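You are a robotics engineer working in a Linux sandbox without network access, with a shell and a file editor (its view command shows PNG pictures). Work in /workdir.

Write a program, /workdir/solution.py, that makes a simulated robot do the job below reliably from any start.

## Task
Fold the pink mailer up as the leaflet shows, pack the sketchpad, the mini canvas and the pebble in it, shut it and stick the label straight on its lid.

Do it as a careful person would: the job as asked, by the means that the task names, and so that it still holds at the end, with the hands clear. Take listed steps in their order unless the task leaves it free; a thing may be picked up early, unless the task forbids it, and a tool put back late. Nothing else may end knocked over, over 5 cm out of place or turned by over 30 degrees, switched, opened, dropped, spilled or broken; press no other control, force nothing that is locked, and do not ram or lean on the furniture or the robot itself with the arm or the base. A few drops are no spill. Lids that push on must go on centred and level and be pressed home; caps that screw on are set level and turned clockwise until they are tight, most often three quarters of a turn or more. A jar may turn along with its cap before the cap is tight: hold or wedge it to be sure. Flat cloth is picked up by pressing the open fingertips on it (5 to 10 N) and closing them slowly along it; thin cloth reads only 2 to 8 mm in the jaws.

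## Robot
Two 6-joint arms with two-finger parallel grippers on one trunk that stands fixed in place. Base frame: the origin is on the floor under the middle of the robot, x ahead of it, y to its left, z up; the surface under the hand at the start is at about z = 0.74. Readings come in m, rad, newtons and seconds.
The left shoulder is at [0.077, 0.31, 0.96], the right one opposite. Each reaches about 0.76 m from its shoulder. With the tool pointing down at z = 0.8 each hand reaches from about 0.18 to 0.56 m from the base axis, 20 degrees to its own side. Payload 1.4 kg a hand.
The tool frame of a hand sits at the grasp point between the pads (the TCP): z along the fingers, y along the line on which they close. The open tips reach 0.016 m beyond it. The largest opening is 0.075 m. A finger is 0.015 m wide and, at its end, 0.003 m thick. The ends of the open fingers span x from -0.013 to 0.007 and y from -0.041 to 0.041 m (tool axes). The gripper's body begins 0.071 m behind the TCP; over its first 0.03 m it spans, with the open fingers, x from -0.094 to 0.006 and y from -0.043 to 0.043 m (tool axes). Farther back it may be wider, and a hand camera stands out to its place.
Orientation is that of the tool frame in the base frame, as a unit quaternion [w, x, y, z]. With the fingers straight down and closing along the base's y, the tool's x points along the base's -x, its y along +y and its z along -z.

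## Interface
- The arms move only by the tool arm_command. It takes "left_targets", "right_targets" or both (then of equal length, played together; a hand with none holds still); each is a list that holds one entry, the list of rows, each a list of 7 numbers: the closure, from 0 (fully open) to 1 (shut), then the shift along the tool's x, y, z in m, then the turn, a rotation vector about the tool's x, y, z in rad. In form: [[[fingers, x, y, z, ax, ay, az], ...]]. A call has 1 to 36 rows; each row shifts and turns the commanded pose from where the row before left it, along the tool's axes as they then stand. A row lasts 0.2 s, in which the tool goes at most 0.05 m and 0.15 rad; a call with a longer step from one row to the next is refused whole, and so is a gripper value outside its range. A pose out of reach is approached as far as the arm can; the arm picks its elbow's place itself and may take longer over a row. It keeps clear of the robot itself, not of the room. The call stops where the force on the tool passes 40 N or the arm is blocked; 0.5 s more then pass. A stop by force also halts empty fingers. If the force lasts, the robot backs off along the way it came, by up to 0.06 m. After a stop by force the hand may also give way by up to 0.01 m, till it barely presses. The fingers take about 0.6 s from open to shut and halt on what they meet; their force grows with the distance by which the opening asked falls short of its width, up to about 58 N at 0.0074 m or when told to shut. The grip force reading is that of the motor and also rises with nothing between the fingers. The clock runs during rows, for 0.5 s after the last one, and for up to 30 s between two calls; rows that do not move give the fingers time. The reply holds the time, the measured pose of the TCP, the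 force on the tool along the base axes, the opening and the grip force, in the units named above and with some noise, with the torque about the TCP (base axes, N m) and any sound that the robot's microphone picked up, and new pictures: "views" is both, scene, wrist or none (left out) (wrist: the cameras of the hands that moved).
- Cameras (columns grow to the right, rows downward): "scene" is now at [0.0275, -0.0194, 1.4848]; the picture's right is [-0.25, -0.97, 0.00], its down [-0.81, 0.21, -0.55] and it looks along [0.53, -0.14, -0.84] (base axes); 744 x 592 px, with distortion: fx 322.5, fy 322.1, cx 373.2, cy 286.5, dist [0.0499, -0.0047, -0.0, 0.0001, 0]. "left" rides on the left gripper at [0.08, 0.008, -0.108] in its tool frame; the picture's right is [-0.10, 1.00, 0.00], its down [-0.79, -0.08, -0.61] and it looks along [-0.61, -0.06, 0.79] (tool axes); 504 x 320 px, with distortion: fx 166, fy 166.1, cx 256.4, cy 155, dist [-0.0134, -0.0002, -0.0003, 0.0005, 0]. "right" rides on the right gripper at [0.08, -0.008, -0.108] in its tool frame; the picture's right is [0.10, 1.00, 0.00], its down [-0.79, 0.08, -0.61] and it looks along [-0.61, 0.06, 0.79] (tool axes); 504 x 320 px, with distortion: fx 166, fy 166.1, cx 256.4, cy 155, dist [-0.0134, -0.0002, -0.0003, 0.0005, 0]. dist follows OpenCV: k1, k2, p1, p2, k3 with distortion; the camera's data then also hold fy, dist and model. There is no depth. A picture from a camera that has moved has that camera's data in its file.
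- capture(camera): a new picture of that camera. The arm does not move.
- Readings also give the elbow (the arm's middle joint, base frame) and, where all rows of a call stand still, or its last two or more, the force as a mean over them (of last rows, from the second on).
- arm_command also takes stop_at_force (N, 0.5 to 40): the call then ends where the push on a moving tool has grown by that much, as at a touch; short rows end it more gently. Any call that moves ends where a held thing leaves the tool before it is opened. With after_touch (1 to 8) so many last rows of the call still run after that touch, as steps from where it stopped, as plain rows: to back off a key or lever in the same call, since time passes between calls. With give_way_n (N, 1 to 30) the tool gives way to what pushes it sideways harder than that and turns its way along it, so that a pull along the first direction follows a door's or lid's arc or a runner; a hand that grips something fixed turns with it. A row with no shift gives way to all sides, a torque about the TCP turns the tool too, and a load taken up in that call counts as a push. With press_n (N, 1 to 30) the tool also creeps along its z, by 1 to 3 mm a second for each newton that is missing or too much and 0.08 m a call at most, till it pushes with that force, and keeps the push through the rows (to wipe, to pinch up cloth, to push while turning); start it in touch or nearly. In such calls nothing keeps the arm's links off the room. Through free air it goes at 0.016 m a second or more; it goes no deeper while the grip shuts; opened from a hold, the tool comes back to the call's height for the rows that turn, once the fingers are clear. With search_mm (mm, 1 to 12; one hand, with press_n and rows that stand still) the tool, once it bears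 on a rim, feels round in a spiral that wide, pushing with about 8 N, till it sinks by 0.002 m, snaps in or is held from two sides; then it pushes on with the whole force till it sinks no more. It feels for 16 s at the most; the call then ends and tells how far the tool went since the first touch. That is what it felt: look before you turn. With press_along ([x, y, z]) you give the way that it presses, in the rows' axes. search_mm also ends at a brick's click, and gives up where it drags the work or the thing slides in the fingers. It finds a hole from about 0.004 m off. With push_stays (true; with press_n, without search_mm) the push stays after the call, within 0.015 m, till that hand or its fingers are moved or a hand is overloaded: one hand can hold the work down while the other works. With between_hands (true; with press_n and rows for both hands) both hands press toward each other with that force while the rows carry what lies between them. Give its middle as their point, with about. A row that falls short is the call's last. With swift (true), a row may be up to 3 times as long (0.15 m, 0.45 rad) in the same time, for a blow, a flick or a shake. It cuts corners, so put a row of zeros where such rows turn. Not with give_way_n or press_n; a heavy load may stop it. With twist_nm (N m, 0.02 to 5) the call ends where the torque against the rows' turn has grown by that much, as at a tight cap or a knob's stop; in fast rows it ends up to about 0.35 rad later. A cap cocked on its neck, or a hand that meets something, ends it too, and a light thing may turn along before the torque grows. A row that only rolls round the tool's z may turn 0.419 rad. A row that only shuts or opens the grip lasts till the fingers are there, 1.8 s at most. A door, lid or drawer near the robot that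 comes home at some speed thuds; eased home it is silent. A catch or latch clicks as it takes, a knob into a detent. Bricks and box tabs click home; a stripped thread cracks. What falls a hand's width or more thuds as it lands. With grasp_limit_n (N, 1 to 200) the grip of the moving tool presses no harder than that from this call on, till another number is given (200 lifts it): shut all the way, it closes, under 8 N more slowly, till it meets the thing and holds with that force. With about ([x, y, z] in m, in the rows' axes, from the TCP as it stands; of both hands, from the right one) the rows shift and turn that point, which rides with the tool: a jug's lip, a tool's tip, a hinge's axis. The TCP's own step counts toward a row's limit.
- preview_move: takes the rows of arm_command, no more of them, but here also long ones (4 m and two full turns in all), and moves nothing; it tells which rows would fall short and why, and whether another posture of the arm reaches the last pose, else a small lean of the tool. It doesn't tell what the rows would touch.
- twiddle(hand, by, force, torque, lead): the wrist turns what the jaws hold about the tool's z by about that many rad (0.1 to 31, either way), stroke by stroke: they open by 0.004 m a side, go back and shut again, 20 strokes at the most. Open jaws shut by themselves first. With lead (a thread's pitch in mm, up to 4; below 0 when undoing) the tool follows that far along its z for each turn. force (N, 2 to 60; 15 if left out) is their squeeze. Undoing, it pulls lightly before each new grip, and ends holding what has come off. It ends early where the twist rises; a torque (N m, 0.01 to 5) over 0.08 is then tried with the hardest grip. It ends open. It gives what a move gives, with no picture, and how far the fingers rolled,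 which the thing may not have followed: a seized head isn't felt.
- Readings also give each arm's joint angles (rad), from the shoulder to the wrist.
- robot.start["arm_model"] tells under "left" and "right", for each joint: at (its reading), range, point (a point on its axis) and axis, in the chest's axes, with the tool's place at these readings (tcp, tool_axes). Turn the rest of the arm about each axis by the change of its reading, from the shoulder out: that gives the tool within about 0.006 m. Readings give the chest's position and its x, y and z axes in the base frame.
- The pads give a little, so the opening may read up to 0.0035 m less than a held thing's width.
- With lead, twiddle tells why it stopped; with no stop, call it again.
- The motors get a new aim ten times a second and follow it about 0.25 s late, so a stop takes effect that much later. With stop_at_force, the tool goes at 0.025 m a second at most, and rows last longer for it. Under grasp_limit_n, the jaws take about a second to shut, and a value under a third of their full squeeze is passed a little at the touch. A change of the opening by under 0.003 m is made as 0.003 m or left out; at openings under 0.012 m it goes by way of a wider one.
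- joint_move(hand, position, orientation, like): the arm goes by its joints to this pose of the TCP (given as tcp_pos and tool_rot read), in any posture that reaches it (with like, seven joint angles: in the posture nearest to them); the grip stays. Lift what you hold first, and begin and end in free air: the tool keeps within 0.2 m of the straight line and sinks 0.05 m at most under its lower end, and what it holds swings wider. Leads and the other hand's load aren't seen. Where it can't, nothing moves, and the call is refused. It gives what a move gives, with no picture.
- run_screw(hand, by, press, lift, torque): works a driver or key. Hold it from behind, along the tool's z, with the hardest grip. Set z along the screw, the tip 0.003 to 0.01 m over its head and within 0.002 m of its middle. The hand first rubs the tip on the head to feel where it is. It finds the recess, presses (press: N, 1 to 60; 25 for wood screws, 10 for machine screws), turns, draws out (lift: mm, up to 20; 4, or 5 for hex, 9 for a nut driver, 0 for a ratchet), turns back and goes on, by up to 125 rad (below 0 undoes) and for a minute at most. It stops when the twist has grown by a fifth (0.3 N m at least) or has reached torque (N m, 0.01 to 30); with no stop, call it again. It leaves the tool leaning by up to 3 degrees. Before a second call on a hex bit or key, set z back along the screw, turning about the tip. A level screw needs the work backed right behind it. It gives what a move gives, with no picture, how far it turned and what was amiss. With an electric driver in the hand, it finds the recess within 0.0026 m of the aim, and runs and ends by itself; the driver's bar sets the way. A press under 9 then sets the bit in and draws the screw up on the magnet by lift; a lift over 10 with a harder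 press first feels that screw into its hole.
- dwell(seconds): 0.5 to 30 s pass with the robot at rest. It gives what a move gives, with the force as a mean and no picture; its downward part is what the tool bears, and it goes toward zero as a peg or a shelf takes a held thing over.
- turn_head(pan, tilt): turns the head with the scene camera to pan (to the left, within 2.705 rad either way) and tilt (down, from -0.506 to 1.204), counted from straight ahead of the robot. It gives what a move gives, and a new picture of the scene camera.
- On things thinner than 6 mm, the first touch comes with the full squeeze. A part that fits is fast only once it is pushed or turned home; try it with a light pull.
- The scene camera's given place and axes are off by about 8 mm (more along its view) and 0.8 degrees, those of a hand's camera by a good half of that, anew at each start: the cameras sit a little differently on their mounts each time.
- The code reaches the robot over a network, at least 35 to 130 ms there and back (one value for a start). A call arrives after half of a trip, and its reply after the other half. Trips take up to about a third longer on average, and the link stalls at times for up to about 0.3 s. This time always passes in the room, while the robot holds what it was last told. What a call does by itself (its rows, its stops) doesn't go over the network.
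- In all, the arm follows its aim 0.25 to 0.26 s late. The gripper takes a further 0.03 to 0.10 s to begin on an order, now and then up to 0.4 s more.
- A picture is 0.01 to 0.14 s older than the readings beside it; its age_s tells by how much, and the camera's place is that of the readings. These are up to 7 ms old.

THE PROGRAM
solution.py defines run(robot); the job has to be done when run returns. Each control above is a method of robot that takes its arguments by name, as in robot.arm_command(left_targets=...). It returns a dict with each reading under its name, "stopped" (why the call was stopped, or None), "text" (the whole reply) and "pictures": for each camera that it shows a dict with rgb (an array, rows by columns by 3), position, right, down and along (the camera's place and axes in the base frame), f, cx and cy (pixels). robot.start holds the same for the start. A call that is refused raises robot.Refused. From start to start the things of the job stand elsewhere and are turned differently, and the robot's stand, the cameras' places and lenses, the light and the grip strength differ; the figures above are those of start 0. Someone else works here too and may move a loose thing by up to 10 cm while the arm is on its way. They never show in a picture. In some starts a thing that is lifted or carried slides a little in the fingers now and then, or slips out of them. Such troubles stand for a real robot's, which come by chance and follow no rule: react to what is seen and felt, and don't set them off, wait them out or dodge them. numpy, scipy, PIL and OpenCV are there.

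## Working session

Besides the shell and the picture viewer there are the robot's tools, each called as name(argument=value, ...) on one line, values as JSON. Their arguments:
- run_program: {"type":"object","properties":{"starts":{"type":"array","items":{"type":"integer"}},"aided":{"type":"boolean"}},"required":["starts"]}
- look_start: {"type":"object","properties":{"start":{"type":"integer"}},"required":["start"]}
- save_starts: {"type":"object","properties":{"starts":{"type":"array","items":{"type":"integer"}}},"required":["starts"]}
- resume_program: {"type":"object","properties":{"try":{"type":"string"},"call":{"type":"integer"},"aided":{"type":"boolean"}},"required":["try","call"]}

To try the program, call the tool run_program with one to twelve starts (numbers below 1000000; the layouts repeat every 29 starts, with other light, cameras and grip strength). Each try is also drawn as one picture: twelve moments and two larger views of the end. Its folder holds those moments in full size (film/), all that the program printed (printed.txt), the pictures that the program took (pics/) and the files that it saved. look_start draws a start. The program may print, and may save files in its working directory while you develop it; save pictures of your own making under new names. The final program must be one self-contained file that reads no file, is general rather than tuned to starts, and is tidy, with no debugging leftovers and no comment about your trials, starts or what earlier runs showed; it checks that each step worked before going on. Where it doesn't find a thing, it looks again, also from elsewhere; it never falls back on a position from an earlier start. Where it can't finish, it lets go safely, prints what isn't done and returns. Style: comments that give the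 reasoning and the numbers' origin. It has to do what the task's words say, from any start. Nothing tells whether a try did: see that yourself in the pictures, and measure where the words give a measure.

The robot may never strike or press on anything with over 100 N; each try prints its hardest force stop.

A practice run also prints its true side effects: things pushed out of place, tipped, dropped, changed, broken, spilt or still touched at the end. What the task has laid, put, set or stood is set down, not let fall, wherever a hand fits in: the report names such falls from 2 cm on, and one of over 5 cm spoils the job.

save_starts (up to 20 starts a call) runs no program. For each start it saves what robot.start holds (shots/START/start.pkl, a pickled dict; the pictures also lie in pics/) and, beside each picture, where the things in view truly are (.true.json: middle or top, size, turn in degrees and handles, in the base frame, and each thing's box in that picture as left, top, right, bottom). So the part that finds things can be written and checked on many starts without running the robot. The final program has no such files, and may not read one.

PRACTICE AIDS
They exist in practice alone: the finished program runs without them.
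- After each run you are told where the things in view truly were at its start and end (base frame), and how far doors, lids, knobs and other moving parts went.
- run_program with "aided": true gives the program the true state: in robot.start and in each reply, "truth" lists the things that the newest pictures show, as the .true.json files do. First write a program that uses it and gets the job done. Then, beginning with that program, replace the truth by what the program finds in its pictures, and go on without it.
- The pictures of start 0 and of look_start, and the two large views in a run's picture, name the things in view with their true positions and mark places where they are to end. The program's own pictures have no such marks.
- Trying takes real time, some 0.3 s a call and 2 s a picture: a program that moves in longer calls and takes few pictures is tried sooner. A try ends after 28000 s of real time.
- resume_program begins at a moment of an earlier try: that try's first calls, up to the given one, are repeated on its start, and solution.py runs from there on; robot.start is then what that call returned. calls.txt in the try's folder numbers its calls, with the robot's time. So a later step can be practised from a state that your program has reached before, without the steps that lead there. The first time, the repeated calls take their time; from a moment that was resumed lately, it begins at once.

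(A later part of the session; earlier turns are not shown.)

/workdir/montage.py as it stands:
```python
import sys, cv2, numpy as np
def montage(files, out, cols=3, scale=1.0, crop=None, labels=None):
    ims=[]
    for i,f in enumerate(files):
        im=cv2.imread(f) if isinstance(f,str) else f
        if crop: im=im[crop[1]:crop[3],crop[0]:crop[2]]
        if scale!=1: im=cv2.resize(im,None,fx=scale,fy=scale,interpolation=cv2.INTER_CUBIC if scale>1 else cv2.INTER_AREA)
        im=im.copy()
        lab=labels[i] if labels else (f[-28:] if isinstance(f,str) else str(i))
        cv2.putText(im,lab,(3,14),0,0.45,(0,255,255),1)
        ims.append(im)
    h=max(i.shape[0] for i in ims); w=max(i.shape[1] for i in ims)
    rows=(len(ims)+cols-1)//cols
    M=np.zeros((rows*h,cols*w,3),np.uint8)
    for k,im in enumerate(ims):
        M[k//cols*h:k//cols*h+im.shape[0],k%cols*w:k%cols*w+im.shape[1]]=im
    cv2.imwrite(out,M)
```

```bash
cd /workdir; cat src/desk.py src/pack.py
```

```text
# ---------------------------------------------------------------------------------------------- the table's top

BOARD = .006                     # the grey board under the feeder and the three things
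LIGHT, WARM = (0, 1, 0), (1, -.5, -.5)       # measures: weights for the logs of red, green and blue, whose differences don't depend on the light

# Each thing's size, and the contrasts that tell it: (measure, zone, zone with less of it, by about how much). The rim is
# the band inside its outline, the ring the band outside, and the heart its middle, where each of them bears a picture.
Kind = collections.namedtuple('Kind', 'width depth height round contrasts')
KINDS = {'sketchpad': Kind(.052, .073, .016, False, [(WARM, 'ring', 'rim', .3), (WARM, 'heart', 'rim', .55)]),
         'mini canvas': Kind(.05, .05, .016, False, [(LIGHT, 'rim', 'ring', .45), (WARM, 'heart', 'rim', .2), (LIGHT, 'rim', 'heart', .2)]),
         'pebble': Kind(.052, .052, .012, True, [(LIGHT, 'ring', 'rim', .2), (WARM, 'rim', 'ring', .11), (WARM, 'heart', 'rim', .14)]),
         'label': Kind(.06, .085, 0, False, [(LIGHT, 'rim', 'ring', .65), (LIGHT, 'heart', 'ring', .65)])}
GOODS = ('sketchpad', 'mini canvas', 'pebble')
LABEL_HEIGHT = .081              # on its feeder


def block(width, depth, low, high, centre=(0, 0), step=.012):
    """Points on an upright block's top and sides."""
    outline = rectangle(width, depth) + centre
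    sides = [np.c_[around(outline, step), np.full(len(around(outline, step)), z)] for z in np.arange(low, high, 2 * step)]
    return np.vstack([spread_over(outline, step) + high * UP, *sides])


# In the label's frame, whose Y points into the feeder: the feeder's body and the lip over which the label stands out.
FEEDER = np.vstack([block(.12, .11, -.075, -.002, (0, .045)), block(.1, .009, -.004, -.002, (0, -.014))])


class Desk:
    """The table's outline, and what stands on it besides the mailer, as clouds of points to keep clear of."""

    def __init__(self):
        self.outline, self.board, self.things, self.clouds, self.points = None, None, {}, {}, np.zeros((0, 3))

    def heed(self, but=()):
        self.points = np.vstack([np.zeros((0, 3))] + [cloud for name, cloud in self.clouds.items() if name not in but])

    def put(self, name, cloud):
        self.clouds = {**self.clouds, name: np.reshape(cloud, (-1, 3))}
        self.heed()

    def note(self, name, top):
        """Takes in the pose of a thing's top."""
        kind = KINDS[name]
        self.things = {**self.things, name: top}
        if name == 'label':
            self.put('feeder', apply(top, FEEDER))
        self.put(name, apply(top, block(kind.width, kind.depth, -kind.height, 0, step=.008)))

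    def forget(self, name):
        self.things = {key: top for key, top in self.things.items() if key != name}
        self.put(name, [])

    def margin(self, point):
        """How far a point lies within the table's outline."""
        return cv2.pointPolygonTest(self.outline, (float(point[0]), float(point[1])), True)

    def level(self, point):
        on_board = self.board is None or (abs(apply(inv(self.board), point)[:2]) < (.08, .18)).all()
        return TABLE + BOARD * on_board


def zones(kind, turn, cell=.003, band=.007):
    """Kernels that take the mean over each zone of a thing that is turned by so many degrees."""
    grid = square_grid(math.hypot(kind.width, kind.depth) / 2 + 2 * band, cell)
    radius, (x, y) = np.linalg.norm(grid, axis=2), np.moveaxis(abs(grid @ spin(turn)[:2, :2]), 2, 0)
    depth = kind.width / 2 - radius if kind.round else np.minimum(kind.width / 2 - x, kind.depth / 2 - y)
    masks = {'rim': band / 2 - abs(depth - band / 2), 'ring': band / 2 - abs(depth + band / 2), 'heart': .017 - radius}
    masks = {zone: np.clip(mask / cell + .5, 0, 1).astype(np.float32) for zone, mask in masks.items()}
    return {zone: mask / mask.sum() for zone, mask in masks.items()}


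def match(view, kind, frame, reach, turn):
    """The pose in the frame's XY plane, within that reach and turn of the frame, where a thing's contrasts are strongest.

    Also returns the weakest of them there, as a share of its usual size.
    """
    grid, uv = view.chart(frame, reach + .07, .003)
    logs = np.log(view.sample(view.rgb, uv) + 10)
    allowed = (np.linalg.norm(grid, axis=2) <= reach) & view.holds(uv)
    best = -np.inf, frame, 0
    for angle in [0] if kind.round else np.arange(-turn, turn + 1, 7.5):
        kernel = zones(kind, angle)
        shares = np.array([cv2.filter2D(logs @ np.float32(measure), -1, kernel[more] - kernel[less]) / usual
                           for measure, more, less, usual in kind.contrasts])
        score = np.where(allowed, shares.min(axis=0) + .3 * shares[0], -np.inf)
        at = np.unravel_index(score.argmax(), score.shape)
        if score[at] > best[0]:
            best = score[at], frame @ pose(spin(angle), [*grid[at], 0]), shares.min(axis=0)[at]
    return best[1:]


def refine(view, kind, top, rise=1e-6, tilt=1e-6):
    """Lays the outline of a thing's top on its edges. Its known size also tells its height and tilt, within those spreads."""
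    outline = [polar(kind.width / 2, a) for a in range(0, 360, 10)] if kind.round else rectangle(kind.width, kind.depth)
    corners = np.pad(around(np.array(outline), .003), ((0, 0), (0, 1)))
    along = np.roll(corners, -1, axis=0) - corners
    place = corners + along / 2
    # Where a side of the thing shows, the edge of its top is no border against what lies around.
    keep = (cross(along.T, UP).T * (apply(inv(top), view.pose[:3, 3]) - place)).sum(axis=1) * kind.height <= 0
    place, along = place[keep], along[keep]

    def image(change, step=0):
        return view.pixels(apply(inv(view.pose) @ top @ nudge(change), place + step))

    measure, more, *_ = kind.contrasts[0]
    picture, still = view.rgb @ np.float32(measure) * (1 if more == 'rim' else -1), np.zeros(6)
    change, _ = snap(view, picture, image, -normals(image(still, along) - image(still)),
                     np.array([.01, .01, rise, tilt, tilt, 1e-6 if kind.round else .15]), (5, 4, 3, 2, 2))
    return top @ nudge(change)


def find(view, name, frame, reach, turn=90, **spreads):
    """The pose of a thing's top, within that reach and turn of the frame and about in its plane; None if it isn't there."""
    top, share = match(view, KINDS[name], frame, reach, turn)
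    top = refine(view, KINDS[name], top, **spreads)
    trace_find(view, name, top, share)  #dev
    return top if share > .45 else None


def table_chart(view, cell=.005):
    """The grid over all of the table that is within the arms' reach, and where its points show in the picture."""
    middle = np.array([.5, -.1])
    grid, uv = view.chart(pose(p=[*middle, TABLE]), .8, cell)
    return grid + middle, uv


def shadow(view, angle, frame, cell):
    """The mailer's silhouette as the camera sees it against the table: polygons of points, in cells from its origin."""
    eye = view.pose[:3, 3]
    for T, outline in zip(frame @ panel_poses(angle.values()), OUTLINES):
        P = outline @ T[:3, :2].T + T[:3, 3]
        yield ((eye + (P - eye) * ((TABLE - eye[2]) / (P[:, 2:] - eye[2])) - frame[:3, 3])[:, :2] / cell)


def locate(G, view, turn):
    """Searches the whole table for the mailer, in each of the shapes that it may have and turned by up to so many degrees.

    Returns the guesses at its shape, the likeliest first.
    """
    grid, uv = table_chart(view)
    box, hue, results = G.box, view.sample(view.hue, uv), []
    evidence = (np.where(hue > PINK, 1, np.where(hue < GREEN, -1, -.3)) * view.holds(uv)).astype(np.float32)
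    for (k, guess), heading in itertools.product(enumerate(box.guesses), box.place[2] + np.arange(-turn, turn + 1, 4)):
        kernel = np.zeros((129, 129), np.float32)
        for polygon in shadow(view, {**box.angle, **guess}, on_table(*box.place[:2], heading), .005):
            cv2.fillPoly(kernel, [np.round(16 * (polygon + 64)).astype(np.int32)], 1, shift=4)
        # The card has to fill its silhouette, and also end there. A smaller shape loses by the pink that it leaves out.
        score = cv2.filter2D(evidence, -1, 2 * kernel - cv2.dilate(kernel, np.ones((7, 7))), borderType=cv2.BORDER_CONSTANT)
        at = np.unravel_index(score.argmax(), score.shape)
        results.append((score[at], *grid[at], heading, k))
    results.sort(reverse=True)
    box.place = np.array(results[0][1:4])
    G.doubt[30:, 30:] += np.diag([.015, .015, 4]) ** 2
    return [box.guesses[k] for k in dict.fromkeys(result[4] for result in results)]


def chart_table(G, view):
    """Takes the table's outline from its green, and all else within that outline for something to keep clear of."""
    grid, uv = table_chart(view)
    rgb, hue = view.sample(view.rgb, uv), view.sample(view.hue, uv)
    logs = np.log(rgb + 10)
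    tint = logs[..., (0, 2)] - logs[..., 1:2]
    greenish = (hue < GREEN) & (tint[..., 0] < 0) & view.holds(uv)
    green = greenish & (np.linalg.norm(tint - np.median(tint[greenish], axis=0), axis=2) < .17)

    def opened(mask, size):
        return cv2.morphologyEx(mask.astype(np.uint8), cv2.MORPH_OPEN, np.ones((size, size), np.uint8)) > 0

    def grown(mask, size):
        return cv2.dilate(mask.astype(np.uint8), np.ones((size, size), np.uint8)) > 0

    hull = cv2.convexHull(np.argwhere(opened(green, 5))[:, ::-1].astype(np.int32))[:, 0]
    G.desk.outline = grid[hull[:, 1], hull[:, 0]].astype(np.float32)
    table, card = np.zeros((2, *green.shape), np.uint8)
    cv2.fillConvexPoly(table, hull, 1)
    for polygon in shadow(view, G.box.angle, G.box.frame, .005):
        cv2.fillPoly(card, [np.round(polygon + (G.box.place[:2] - grid[0, 0]) / .005).astype(np.int32)], 1)
    taken = opened(~green & ~grown(card, 7) & ~grown(table == 0, 7), 3)
    # The leaflet is the one large, pale thing, and it stands tall. Cloth and the like lie no higher than 5 cm.
    pale = rgb[..., 0] > 1.45 * np.median(rgb[green][:, 0])
    leaflet = taken & grown(opened(grown(pale & taken, 11), 27), 5) & (grid[..., 0] > G.desk.outline[:, 0].min() + .35)
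    board = taken & ~leaflet & (np.linalg.norm(grid - G.desk.board[:2, 3], axis=2) < .32)
    sparse = np.zeros_like(green)
    sparse[::3, ::3] = True
    for name, mask, heights in [('leaflet', leaflet, np.arange(0, .3, .04)), ('board', board, [BOARD]),
                                ('clutter', taken & ~leaflet & ~board, [0, .05])]:
        rim = mask & grown(~mask, 7) & sparse & (grid[..., 0] < .8)
        G.desk.put(name, [(*p, TABLE + z) for p in grid[rim] for z in heights])
    trace_chart(G, rgb, grid)  #dev


def find_on_table(G, view, name):
    """Searches the whole table for a thing; the label is told from its mirror image by the goods, which lie before it."""
    height = LABEL_HEIGHT if name == 'label' else BOARD + KINDS[name].height
    near, reach = (G.desk.board[:2, 3], .36) if G.desk.board is not None else ((.48, .08), .45)
    top = find(view, name, pose(p=[*near, TABLE + height]), reach)
    if top is not None and name == 'label':
        if apply(inv(top), np.median([G.desk.things[n][:3, 3] for n in GOODS], axis=0))[1] > 0:
            top = top @ pose(spin(180))
    if top is not None:
        G.desk.note(name, top)
    return top is not None


def overview(G, arm, x, y, lean):
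    G.jump(arm, way(pose(p=[x, y, TABLE]), [0, 0, .19], (-1, 0, 0), (0, lean), wait=1))
    sight(G, arm, .001)


def find_mailer(G, turn):
    """Finds the mailer with the head camera, the arms aside; if it doesn't show, the head looks elsewhere."""
    for arm in G.arms:
        G.park(arm)
    if FAKE: return fake_survey(G)  #dev
    for towards in (G.box.place, (.45, -.35), (.45, .05), (.3, -.15)):
        picture = take_picture(G, None, towards)
        if sight(G, None, .001, G.box.loose, locate(G, picture[0], turn)[:6], picture):
            return
    raise Trouble('the mailer is not to be seen')


def survey(G):
    """Finds the mailer, shows it to both hands, which ties their cameras to the head's, and charts the table."""
    find_mailer(G, 180)
    x, y, _ = G.box.place
    for arm in G.arms:
        G.do(overview, [(arm, x - dx, y - arm.s * dy, lean * -arm.s) for dy in (.05, .15, .25, .35) for dx in (0, .06)
                        for lean in (0, 25)])
    G.park(G.right)
    if FAKE: return  #dev
    for towards in ((.5, -.05), (.45, .2), (.35, 0)):
        view, *_ = take_picture(G, None, towards)
        if all(find_on_table(G, view, name) for name in KINDS):
            G.desk.board = G.desk.things['label'] @ pose(p=[0, -.069, 0])
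            return chart_table(G, view)
    raise Trouble('the label and the three things are not all to be seen')


# ----------------------------------------------------------------------------------------------------------- packing

# Where each thing goes. Two columns leave room for the fingers beside the things, and for the wings and the tuck flap
# along the walls. The farther back a thing lies, the more the hand has to pitch away from the upright lid, and the
# farther before its middle (off) it is gripped.
Berth = collections.namedtuple('Berth', 'X Y pitches off')
BERTHS = {'sketchpad': Berth(-.034, .006, (30, 36), 0), 'mini canvas': Berth(.033, .028, (35,), .008),
          'pebble': Berth(.033, -.023, (17, 25), 0)}
SQUEEZE = 15                     # holds the heaviest of them, and marks none


def at_goods(top, name, pitch, off, up, gap=0, **pace):
    """The waypoint for a grip across a thing's width, with the fingertips just clear of what it lies on."""
    return way(top, [0, -off, .0035 + .005 * sin(abs(pitch)) - KINDS[name].height + up], FRONT, (0, -pitch), gap=gap, **pace)


def symmetry(name):
    """By how many degrees a thing can be turned and offer the same grip; a round one offers one wherever it is tried."""
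    kind = KINDS[name]
    return 20 if kind.round else 90 if kind.width == kind.depth else 180


def relocate(G, arm, name):
    """Looks for a thing from the hand above it. Returns whether it still lies where it lay: someone may have moved it."""
    if G.rehearsing:
        return True
    if FAKE: return True  #dev
    view, before = take_picture(G, arm)[0], G.desk.things[name]
    top = find(view, name, before, .12)
    if top is None:
        search(G, name)
        return False
    top[2, 3] = G.desk.level(top[:3, 3]) + KINDS[name].height
    top = refine(view, KINDS[name], top)
    turn = wrap(heading_of(top) - heading_of(before), symmetry(name))
    G.desk.note(name, on_table(*top[:2, 3], heading_of(before) + turn) @ pose(p=(top[2, 3] - TABLE) * UP))
    return length(top[:3, 3] - before[:3, 3]) < .025 and abs(turn) < 12


def search(G, name):
    """Looks for a lost thing with the head camera. One that is nowhere on the table may have fallen into the box."""
    for arm in G.arms:
        G.park(arm)
    for towards in (G.desk.board[:2, 3], (.4, 0), G.box.place):
        if find_on_table(G, take_picture(G, None, towards)[0], name):
            return
    x, y, _ = G.box.place
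    G.do(overview, [(G.left, x - dx, y + dy, lean) for dy in (.03, .08) for dx in (.03, .06) for lean in (0, 20)])
    if find(take_picture(G, G.left)[0], name, G.box.frame @ pose(p=(CARD + KINDS[name].height) * UP), .07) is None:
        raise Trouble(f'the {name} is not to be seen')
    G.desk.forget(name)


def pick(G, arm, name, turn, pitch, off):
    """Picks a thing up, unless it turns out to have been moved. Returns whether it did."""
    def W(*height_and_jaws, **pace):
        return at_goods(G.desk.things[name] @ pose(spin(turn)), name, pitch, off, *height_and_jaws, **pace)

    G.jump(arm, W(.06, OPEN, wait=1))
    if not relocate(G, arm, name):
        return False
    G.desk.heed(but=(name, 'board'))
    G.need(hand_gap(W(0).tcp, OPEN, G.box.points()), .003, .02, 'the mailer')
    G.move(arm, W(.022, OPEN, speed=.08, wait=1))
    G.move(arm, G.trimmed(arm, W(0, OPEN, speed=.04)))
    G.clasp(arm, 0, SQUEEZE)
    if holds_goods(G, arm):
        arm.load, arm.put_back = .045, lambda: set_down(G, arm, W, jump=True)
        G.move(arm, W(.03, speed=.1), W(.11))
    if not holds_goods(G, arm):
        raise Trouble(f'the {name} is not in the jaws')
    return True


def holds_goods(G, arm):
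    return G.rehearsing or .04 < arm.opening < .069 or FAKE


def set_down(G, arm, W, jump=False):
    """Lowers what the hand holds till it is borne, and lets go. W makes the waypoints, from their height and the jaws' gap."""
    if jump:
        G.jump(arm, W(.075, wait=1))
    G.move(arm, G.trimmed(arm, W(.03, speed=.07, wait=1)))
    if not G.rehearsing and arm.lag[2] > .012:
        raise Trouble('the thing has caught on the way down')
    G.move(arm, G.trimmed(arm, W(0, speed=.04)), W(0, push=downward(2), wait=1))
    if not holds_goods(G, arm):
        raise Trouble('the thing has slipped from the jaws')
    gap = min(OPEN, (.052 if G.rehearsing or FAKE else arm.opening) + .009)
    G.clasp(arm, gap)
    arm.load = 0
    G.move(arm, W(.03, gap, speed=.08), W(.11, gap))


def stow(G, arm, name, pitch):
    X, Y, _, off = BERTHS[name]

    def W(*height_and_jaws, **pace):
        return at_goods(G.box.frame @ pose(p=[X, Y, CARD + KINDS[name].height]), name, pitch, off, *height_and_jaws, **pace)

    G.jump(arm, W(.095, wait=1))
    sight(G, arm, .002, {'lid': 4})
    G.move(arm, W(.075, wait=1))
    set_down(G, arm, W)
    G.desk.forget(name)
    trace_packed(G, arm, name)  #dev


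def pack(G, arm, name, turn, pitch):
    if pick(G, arm, name, turn, pitch, BERTHS[name].off):
        stow(G, arm, name, pitch)


def pack_as_it_lies(G, name):
    G.do(pack, [(G.left, name, turn, pitch) for pitch in BERTHS[name].pitches for turn in range(0, 360, symmetry(name))])


def fetch(G, name):
    """Takes a thing that offers no grip fit for its berth in any way that it can, and lays it down where it does."""
    height, others = KINDS[name].height, [cloud for key, cloud in G.desk.clouds.items() if key not in (name, 'board')]
    tree = cKDTree(np.vstack([*others, G.box.points()])[:, :2])

    def lie_there(G, top):
        rim = apply(top, [(*polar(.05, a), 0) for a in range(0, 360, 45)])
        G.need(min(map(G.desk.margin, rim)), 0, .02, "the table's edge")
        G.need(tree.query(top[:2, 3])[0] * (len(set(map(G.desk.level, rim))) == 1), .055, .075, 'other things')
        G.desk.note(name, top)
        pack_as_it_lies(G, name)

    def bring(G, turn, pitch, top):
        if pick(G, G.left, name, turn, pitch, 0):
            set_down(G, G.left, functools.partial(at_goods, top, name, pitch, 0), jump=True)
            G.desk.note(name, top)

    spots = sorted(itertools.product(np.arange(.34, .55, .03), np.arange(0, .45, .03)), key=lambda spot: math.dist(spot, (.42, .22)))
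    goal, = G.choose(lie_there, [(on_table(*spot, heading) @ pose(p=(G.desk.level((*spot, 0)) - TABLE + height) * UP),)
                                 for spot in spots for heading in (-90, -120, -60)])
    # Jaws that close askew by up to 25 degrees still pass the thing, and turn it square.
    grips = list(itertools.product(range(0, 360, symmetry(name)), (0, -12, 12, -25, 25), (20, 0, 35, 48, -20)))
    G.do(bring, [(turn + skew, pitch, goal) for turn, skew, pitch in grips], [abs(skew) / 20 + abs(pitch) / 100 for _, skew, pitch in grips])


def room_to_pack(G):
    for name in GOODS:
        G.do(stow, [(G.left, name, pitch) for pitch in BERTHS[name].pitches[:1]])


def pack_goods(G, name):
    if not G.ease_of(room_to_pack, floor=.3):
        make_room(G, (.385, -.11, -125), room_to_pack)
    if G.ease_of(pack_as_it_lies, name, floor=.15):
        pack_as_it_lies(G, name)
    else:
        fetch(G, name)
```

```bash
cd /workdir; cat lab.py | head -150; cat lg.sh; cat dryall.sh
```

```text
"""offline helpers: pictures of runs with their truth"""
import glob,json,pickle,re,sys,time,os
_d=os.getcwd(); os.makedirs('/tmp/lab',exist_ok=True); os.chdir('/tmp/lab')
exec(compile(''.join(open(f'/workdir/src/{f}.py').read() for f in 'kin model motion sight desk place fold pack shut label main dev'.split() if os.path.exists(f'/workdir/src/{f}.py')),'lab_src','exec'))
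os.chdir(_d); print=builtins.print
from montage import montage
np.set_printoptions(precision=2,suppress=True,linewidth=150)
def records(path):
    f=open(path,'rb'); o=[]
    while True:
        try: o.append(pickle.load(f))
        except EOFError: return o
def pic(fn):
    c=json.load(open(fn.replace('.png','.json'))); c['rgb']=cv2.imread(fn)[...,::-1].copy(); return c
def truth(i):
    return {x['name']:x for c in ['scene','left','right'] for x in json.load(open(f'/workdir/shots/{i}/pics/000_{c}.true.json'))['things']}
def rig_at(run,n=None):
    """the rig as it was at a mark of that run"""
    m=[m for m in records(run+'/marks.pkl') if n is None or m['n']<=n][-1]
    G=Rig.__new__(Rig); vars(G).update(m['extra']); G.box=Mailer((0,0,0)); vars(G.box).update(m['box']); G.desk=Desk(); vars(G.desk).update(m['desk'])
    G.arms=G.left,G.right=Arm.__new__(Arm),Arm.__new__(Arm)
    for a,d in zip(G.arms,m['arms']): vars(a).update(d); a.aim=Way(None,TIP,0); vars(a.aim).update(d['aim'])
    G.robot=type('R',(),dict(tr=m['tr'],n=m['n'],fresh=set()))(); return G
def dry_at(i,name,k=0):
    """the rig at a mark of a dry run"""
    n=[m['n'] for m in records(f'/workdir/dry/{i}/marks.pkl') if m['name'] and name in m['name']][k]
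    return rig_at(f'/workdir/dry/{i}',n)
def area(G,work,xs,ys,yaws,clear=False):
    """a map of ease (0-9) or of the first letter of what is in the way"""
    code={'out of reach':'r','a joint ends':'j','the wrist is singular':'w','the trunk':'t','the other arm':'a','the table':'T','other things':'o','the mailer':'m','the card meets things':'c',"the table's edge":'e'}
    if clear: G.desk.clouds={}; G.desk.put('x',[(2,2,2)]); G.desk.outline=np.float32([[0,-1],[0,1],[1,1],[1,-1]])
    for a in G.arms: a.let_go=a.hold=None
    def at(G,p):
        for a in G.arms: G.park(a)
        G.box.place=np.array(p,float); weigh_place(G,G.box.frame); work(G)
    print('yaw '+' '.join(('x=%.2f'%x).ljust(len(ys)) for x in xs),'y',ys[0],ys[-1])
    for yaw in yaws:
        row=[]
        for x in xs:
            s=''
            for y in ys:
                e=G.ease_of(at,(x,y,yaw)); s+=str(min(9,int(e*10))) if e>0 else code.get(G.why,'?')
            row.append(s.ljust(6))
        print('%4d'%yaw,*row)
def history(run,name,a=0,b=9999):
    """true angle of a panel whenever it changed"""
    o=[];last=None
    for n,_,_,d in records(run+'/rec.pkl'):
        for t in d.get('truth') or []:
            if t['name']=='pink mailer '+name and a<=n<=b and (last is None or abs(t['now']-last)>1.5): last=t['now']; o.append('%d:%.0f'%(n,last))
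    return ' '.join(o)
def text(run,n): return ' | '.join(l for l in [r for r in records(run+'/rec.pkl') if r[0]==n][0][3]['text'].split('\n') if not l.startswith(('t:','left_','right_','chest','head')))
def relook(run,n,loose={},guesses=({},),slide=.004,bend={},true=True):
    """repeats the look of call n from the last mark's state (with the true place and angles known before, if true)"""
    G=rig_at(run,n); recs=records(run+'/rec.pkl'); k,name,kw,d=[r for r in recs if r[0]==n][0]
    for m,_,_,r in recs:
        if m<=n:
            for t in r.get('truth') or []: G.robot.tr[t['name']]=t
            for a in G.arms:
                if a.side+'_opening' in r: a.read(r)
    G.robot.fresh={TRUE[t['name'][12:]] for t in d.get('truth') or [] if t['name'][12:] in TRUE}; G.robot.n=n
    cam=kw.get('camera','scene'); fn=sorted(glob.glob(run+'/pics/*_%s.png'%cam))
    count=sum(cam in r[3]['pictures'] for r in recs if r[0]<=n); p=dict(d['pictures'][cam],rgb=cv2.imread(fn[count-1])[...,::-1].copy())
    G.call=lambda c,**k:{'pictures':{cam:p}}
    if true: G.box.place=true_place(G); G.box.bend(true_angles(G))
    G.box.bend(bend); t=time.time(); sight(G,None if cam=='scene' else G.arms[cam=='right'],slide,loose,guesses); print('   %.1f s'%(time.time()-t)); return G
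def blame(G,work,place,clear=False):
    """rehearses without giving up and lists the waypoints' worst eases by source line"""
    import traceback
    if clear: G.desk.clouds={}; G.desk.put('x',[(2,2,2)])
    for a in G.arms: a.let_go=a.hold=None
    out={}; need=Rig.need; weigh=Rig.weigh; cur=[None]
    def n(S,room,least,plenty,why):
        e=(room-least)/(plenty-least); fr=[f for f in traceback.extract_stack() if f.filename=='lab_src' and f.name not in('move','weigh','jump','travel','need','do','ease_of','choose')][-1]
        k=(fr.name,fr.lineno,why)
        if e<.5 and e<out.get(k,(9,))[0]: out[k]=(e,cur[0])
    def w(S,arm,x): cur[0]=arm.side[0]+f3(apply(inv(S.box.frame),x.tip[:3,3])); weigh(S,arm,x)
    Rig.need,Rig.weigh=n,w
    def at(G):
        for a in G.arms: G.park(a)
        G.box.place=np.array(place,float); weigh_place(G,G.box.frame); work(G)
    try: G.ease_of(at)
    finally: Rig.need,Rig.weigh=need,weigh
    print(place,'; '.join('%s %s %.2f %s'%(k[0],k[2],*v) for k,v in out.items()))
def picture_at(run,n,cam):
    recs=records(run+'/rec.pkl'); fn=sorted(glob.glob(run+'/pics/*_%s.png'%cam))
    return cv2.imread(fn[sum(cam in r[3]['pictures'] for r in recs if r[0]<=n)-1])
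#!/bin/bash
# lg.sh [N]: the newest run's log without the per-move lines; lg.sh A B: per-move lines of calls A..B
cd /workdir; r=${R:-$(ls -d runs/*|tail -1)}
if [ $# = 2 ]; then awk -v a=$1 -v b=$2 '/^ \./{n=substr($1,2)+0} n>=a&&n<=b' $r/log.txt | cut -c1-${W:-130}
else grep -v '^ \.' $r/log.txt | cut -c1-${W:-150} | tail -n ${1:-200}; fi
#!/bin/bash
# dryall.sh [starts]: dry runs, one line each
cd /workdir; S=${@:-$(seq 0 19)}
echo $S | tr ' ' '\n' | xargs -P2 -I{} sh -c 'OMP_NUM_THREADS=1 OPENBLAS_NUM_THREADS=1 timeout 500 python3 dry.py {}'
for i in $S; do echo "$i: $(grep '^==' dry/$i/log.txt | tail -1 | cut -d'|' -f2 | cut -d'[' -f1) drags $(grep -c '^> drag\|^> carry' dry/$i/log.txt) routes $(grep -c ^ROUTE dry/$i/log.txt) minease $(grep -o 'ease [0-9.]* .*' dry/$i/log.txt | sort | head -1 | cut -c6-) | $(grep -v '^ \.\|^>\|^==\|^ROUTE' dry/$i/log.txt | tail -2 | tr '\n' ';' | cut -c1-130)"; done
```

```bash
cd /workdir; R=runs/079_start0 W=170 ./lg.sh 139 175 | head -60; cat src/dev.py | head -80
```

```text
 .140 r [91 86 93] e [-2 -1 -2] [-0 0 -0] F [-0 -2 -1] g49.8/0 
look141 r  192/36 dm[-0 -2 0] d[1 1 0] h[0 -0 0]0.0 back=-2(-0) Rbe=87(88)
 .142 r [91 92 35] e [1 -4 -1] [-1 -0 -0] F [0 0 3] g2.1/58 
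 .143 r [90 93 35] e [-0 -3 -2] [-0 -0 -0] F [-1 0 2] g2.1/58 
 .144 r [106 -28 36] e [-2 -1 -1] [0 0 0] F [-0 1 0] g2.1/58 
 .145 r [94 86 93] e [1 -2 -3] [-0 -0 0] F [-0 -0 -0] g50.1/0 
look146 r  210/24 dm[-2 -1 -0] d[-1 0 1] h[0 0 0]0.2 back=-1(0) Rbe=87(88)
> hold_base L -0.015 -0.025 (-12 -27) 
 .147 r [372 80 230] e [2 -3 -0] [0 0 -0] F [0 0 1] g50.1/0 
 .148 l [-16 -26 94] e [-1 -1 -0] [-0 0 -0] F [-0 -2 0] g0.0/40 
 .149 l [-16 -29 5] e [-1 -4 1] [-1 1 -0] F [-1 -1 17] g0.0/39 
> raise_wall R 1 1 25 -42 1 ease 0.39 the strokes are too short 
 .150 r [97 87 92] e [3 -4 -5] [-0 -1 0] F [0 -0 -0] g50.1/0 
look151 r  207/21 dm[-3 -1 -0] d[-1 0 0] h[0 -0 -0]0.1 back=-1(0) Rbe=87(88)
 .152 r [95 102 70] e [2 -2 -1] [-0 0 0] F [1 -1 1] g50.1/0 
 .153 r [91 95 36] e [0 -1 -0] [0 -0 -0] F [2 -3 -0] g2.1/57 
 .154 r [90 41 48] e [-1 0 -1] [-0 1 0] F [-1 3 3] g2.1/58 
stroke back=66 dm[3 1 0] 
 .156 r [94 77 45] e [1 -2 -3] [-0 0 0] F [-0 -1 0] g45.6/0 
look157 r  123/51 dm[-3 -1 -0] d[0 -1 -0] h[-0 0 0]0.1 back=23(24) Rbe=87(88)
 .158 r [90 77 47] e [-1 -1 -2] [0 0 0] F [0 -1 0] g2.1/58 
 .159 l [-15 -24 96] e [0 1 2] [-0 -0 0] F [-0 0 -1] g0.0/40 
 .160 l [-390 -540 230] e [-0 -2 0] [-0 0 -0] F [-1 0 -1] g0.0/40 
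 .161 r [90 24 36] e [-0 1 -2] [0 0 0] F [-1 -1 8] g2.1/58 
stroke back=91 dm[3 0 -1] 
> hold_ear L -1 -33 ease 0.99 out of reach 
 .163 l [-93 -15 96] e [-0 -0 -0] [-0 -0 -0] F [-0 -2 -0] g32.1/0 
look164 l  157/55 dm[1 -1 0] d[4 -0 -0] h[2 -1 1]0.2 front=36 back=89(91) lid=3 Lbe=86(87) Lo=25
 .165 l [-86 25 42] e [4 1 3] [0 -1 -1] F [-1 -3 1] g1.8/58 
 .166 l [-88 23 38] e [3 2 2] [0 -0 -0] F [1 1 12] g1.8/58 
> capture R 1 3 ease 0.74 the mailer 
 .167 r [96 -20 127] e [3 -1 -1] [-0 -0 0] F [1 -0 1] g32.7/0 
 .168 r [93 -102 93] e [2 -2 -4] [-0 -0 0] F [0 -0 0] g65.7/0 
look169 r  187/33 dm[-2 3 0] d[4 -0 -2] h[0 2 0]0.3 front=36(36) back=89(92) Rfe=87(88) Rbe=85
 .170 r [95 -38 63] e [4 -5 1] [-1 -1 1] F [1 -1 12] g65.7/0 
one Lbe=91 dm[4 -4 2] 
 .172 r [94 -2 59] e [3 -2 -3] [-1 -0 0] F [2 2 20] g60.6/0 
> roll_side L -1 -31 36 16 ease 0.75 the other arm 
 .173 l [-91 -25 114] e [2 3 2] [0 -0 -0] F [0 0 0] g32.1/0 
 .174 l [-173 -15 86] e [-0 0 1] [-0 -0 0] F [1 -2 0] g40.2/0 
look175 l  241/63 dm[-2 -1 -1] d[2 -5 1] h[-1 -1 -2]0.2 front=93(92) back=82 lid=-4 Lo=25(25) Lt=48(50) Li=14(14)
import pickle, time, builtins, os
_LOG=open('log.txt','w'); _T0=time.time(); INFO={}; FAKE=False; STATE=None; STOP_AT=None; SAY=True; LOST_MAX=99
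def print(*a):
    _LOG.write(' '.join(str(x) for x in a)+'\n'); _LOG.flush()
def f3(v, k=1000): return '[' + ' '.join('%.0f' % (k * x) for x in v) + ']'
TRUE={'front wall':'front','back wall':'back','lid':'lid','tuck flap':'tuck'}
for _w,_s in(('left',-1),('right',1)):
    for _a,_b in {'front ear':'front ear','back ear':'back ear','outer wall':'outer','wall top':'top','inner wall':'inner','lid wing':'wing'}.items(): TRUE[_w+' '+_a]=(_b,_s)
def short(n): return n if isinstance(n,str) else 'LR'[n[1]>0]+''.join(w[0] for w in n[0].split())
class Rec:
    def __init__(S,robot):
        S._r=robot; S.start=robot.start; S.Refused=robot.Refused; S._f=open('rec.pkl','wb'); S.tr={}; S.n=0; S.t=0; S.fresh=set(); S._log('start',{},robot.start)
    def _log(S,n,k,r):
        d={a:b for a,b in r.items() if a!='pictures'}; S.t=r.get('t',S.t)
        d['pictures']={c:{a:b for a,b in p.items() if a!='rgb'} for c,p in r.get('pictures',{}).items()}
        for t in r.get('truth') or []: S.tr[t['name']]=t
        if d['pictures']: S.fresh={TRUE[t['name'][12:]] for t in r.get('truth') or [] if t['name'][12:] in TRUE}
        if not FAKE: pickle.dump((S.n,n,k,d),S._f); S._f.flush()
    def __getattr__(S,n):
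        f=getattr(S._r,n)
        def g(**k):
            r=f(**k); S.n+=1; S._log(n,k,r); return r
        return g
def true_angles(G): return {TRUE[k[12:]]:t['now'] for k,t in G.robot.tr.items() if k[12:] in TRUE and 'now' in t}
def true_place(G):
    m=G.robot.tr.get('pink mailer'); return None if m is None else np.array([*m['centre'][:2],m['yaw']])
def trace(G,a,reply):
    M=G.box.frame; R=M[:3,:3].T; tip=apply(a.tcp,a.aim.at)
    snd=[l for l in reply['text'].split('\n') if not l.startswith(('t:','left','right','chest','head'))]
    print(' .%d'%G.robot.n,a.side[0],f3(apply(inv(M),tip)),'e',f3(R@a.lag),f3(R@rotvec(a.tcp[:3,:3]@a.aim.tip[:3,:3].T),57.3),'F',f3(R@reply[a.side+'_force'],1),'g%.1f/%.0f'%(a.opening*1000,reply[a.side+'_finger_force']),' '.join(snd)[:130])
def _arg(a):
    if isinstance(a,Arm): return a.side[0].upper()
    if callable(a): return a.__name__
    if isinstance(a,(np.ndarray,tuple)): return '('+' '.join(map(_arg,a))+')'
    return a if isinstance(a,str) else '%.3g'%a
def trace_choice(G,step,best):
    if G.rehearsing: return
    e=G.ease_of(step,*best); print('>',step.__name__,*map(_arg,best),*(['ease %.2f'%(e-G.slack),G.why] if e<1 else []),'SLACK'*(G.slack>0))
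def trace_route(G,arm,route,most):
    if most<-.004: print('ROUTE',arm.side,G.robot.n,'%.0f mm'%(most*1000),len(set(route)))
def trace_look(G,arm,view,fit,loose,good,d9):
    ta=true_angles(G); m=true_place(G); b=G.box; fresh=G.robot.fresh
    d=f3(b.place*[1,1,.001]) if m is None else 'dm[%.0f %.0f %.0f]'%((b.place[0]-m[0])*1000,(b.place[1]-m[1])*1000,wrap(b.place[2]-m[2]))
    print('look%d'%G.robot.n,'s' if arm is None else arm.side[0],'' if good else 'BAD','%d/%d'%(fit.hits,fit.misses),d,'d'+f3(d9[6:]*[1,1,.001]),'h'+f3(d9[:3])+'%.1f'%np.degrees(length(d9[3:6])),
          ' '.join('%s=%.0f'%(short(n),b.angle[n])+('(%.0f)'%ta[n] if n in fresh else '') for n in NAMES if n in loose or (n in fresh and abs(ta[n]-b.angle[n])>7)))
    im=cv2.resize(view.rgb[...,::-1].astype(np.uint8),None,fx=1.5,fy=1.5,interpolation=cv2.INTER_CUBIC)
    for p,h,ms in zip(*INFO.get((fit.hits,fit.misses),([],[],[]))): cv2.circle(im,tuple(np.round(((p+.5)*1.5-.5)*16).astype(int).tolist()),16,(0,255,255) if h else (0,0,255) if ms else (255,0,0),-1,cv2.LINE_AA,4)
    INFO.clear(); cv2.imwrite('look%03d.jpg'%G.robot.n,im)
def trace_find(view,name,top,share):
    t=_G[0].robot.tr.get(name) if _G else None
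    print('find',_G[0].robot.n if _G else '',name,'%.2f'%share,f3(top[:3,3]),'%.0f'%heading_of(top),'' if t is None else 'err'+f3(top[:2,3]-t['centre'][:2])+'%.0f'%wrap(heading_of(top)-t['yaw'],90))
def trace_chart(G,rgb,grid):
    im=np.ascontiguousarray(rgb[...,::-1].astype(np.uint8)); px=lambda P:np.round((np.asarray(P)[:,:2]-grid[0,0])/.005).astype(np.int32)
    cv2.polylines(im,[px(G.desk.outline)],True,(255,255,255),1)
    for n,c in G.desk.clouds.items():
        for p in px(c): cv2.circle(im,tuple(p.tolist()),0,{'leaflet':(255,0,0),'board':(0,255,255),'clutter':(0,0,255)}.get(n,(255,0,255)),-1)
    cv2.imwrite('chart.png',np.rot90(im[:,50:250])[:,::-1])
def _say(G,txt,*arms):
    if G.rehearsing or FAKE or not SAY or not G.robot.tr: return
    o={}
    for a in arms:
        G.robot.capture(camera=a.side); ta=true_angles(G); o.update({short(n):round(ta[n]) for n in G.robot.fresh if abs(ta[n]-G.box.angle[n])>4})
    m=G.robot.tr['pink mailer']; print(txt,' '.join('%s=%s'%kv for kv in sorted(o.items())),'dm'+f3((true_place(G)-G.box.place)*[1,1,.001]),'tilt %d'%m['tilt'] if m['tilt']>1 else '')
Rig.say=_say
_G=[]; _MK=open('marks.pkl','wb')
class Stop(Exception): pass
def _mark(G,name,tries=None,lost=None):
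    if G.rehearsing: return
    arms=[{k:(vars(v) if k=='aim' else None if k in('let_go','put_back') else v) for k,v in vars(a).items()} for a in G.arms]
    extra={k:v for k,v in vars(G).items() if k not in('robot','left','right','arms','box','desk')}
    pickle.dump(dict(name=name,n=G.robot.n,arms=arms,box=vars(G.box),desk=vars(G.desk),extra=extra,tr=G.robot.tr,tries=dict(tries or {}),lost=lost and lost.__name__),_MK); _MK.flush()
    print('== %s | call %d t %.0f real %.0f'%(name,G.robot.n,G.robot.t,time.time()-_T0),f3(G.box.place*[1,1,.001]))
    if STOP_AT and name and STOP_AT in name: raise Stop
    if lost and tries['looking round']>=LOST_MAX: raise Stop
Rig.mark=_mark
_Rig_init=Rig.__init__
def _init(G,robot):
    global FAKE
    FAKE=type(robot).__name__=='Fake'
    if STATE:
```

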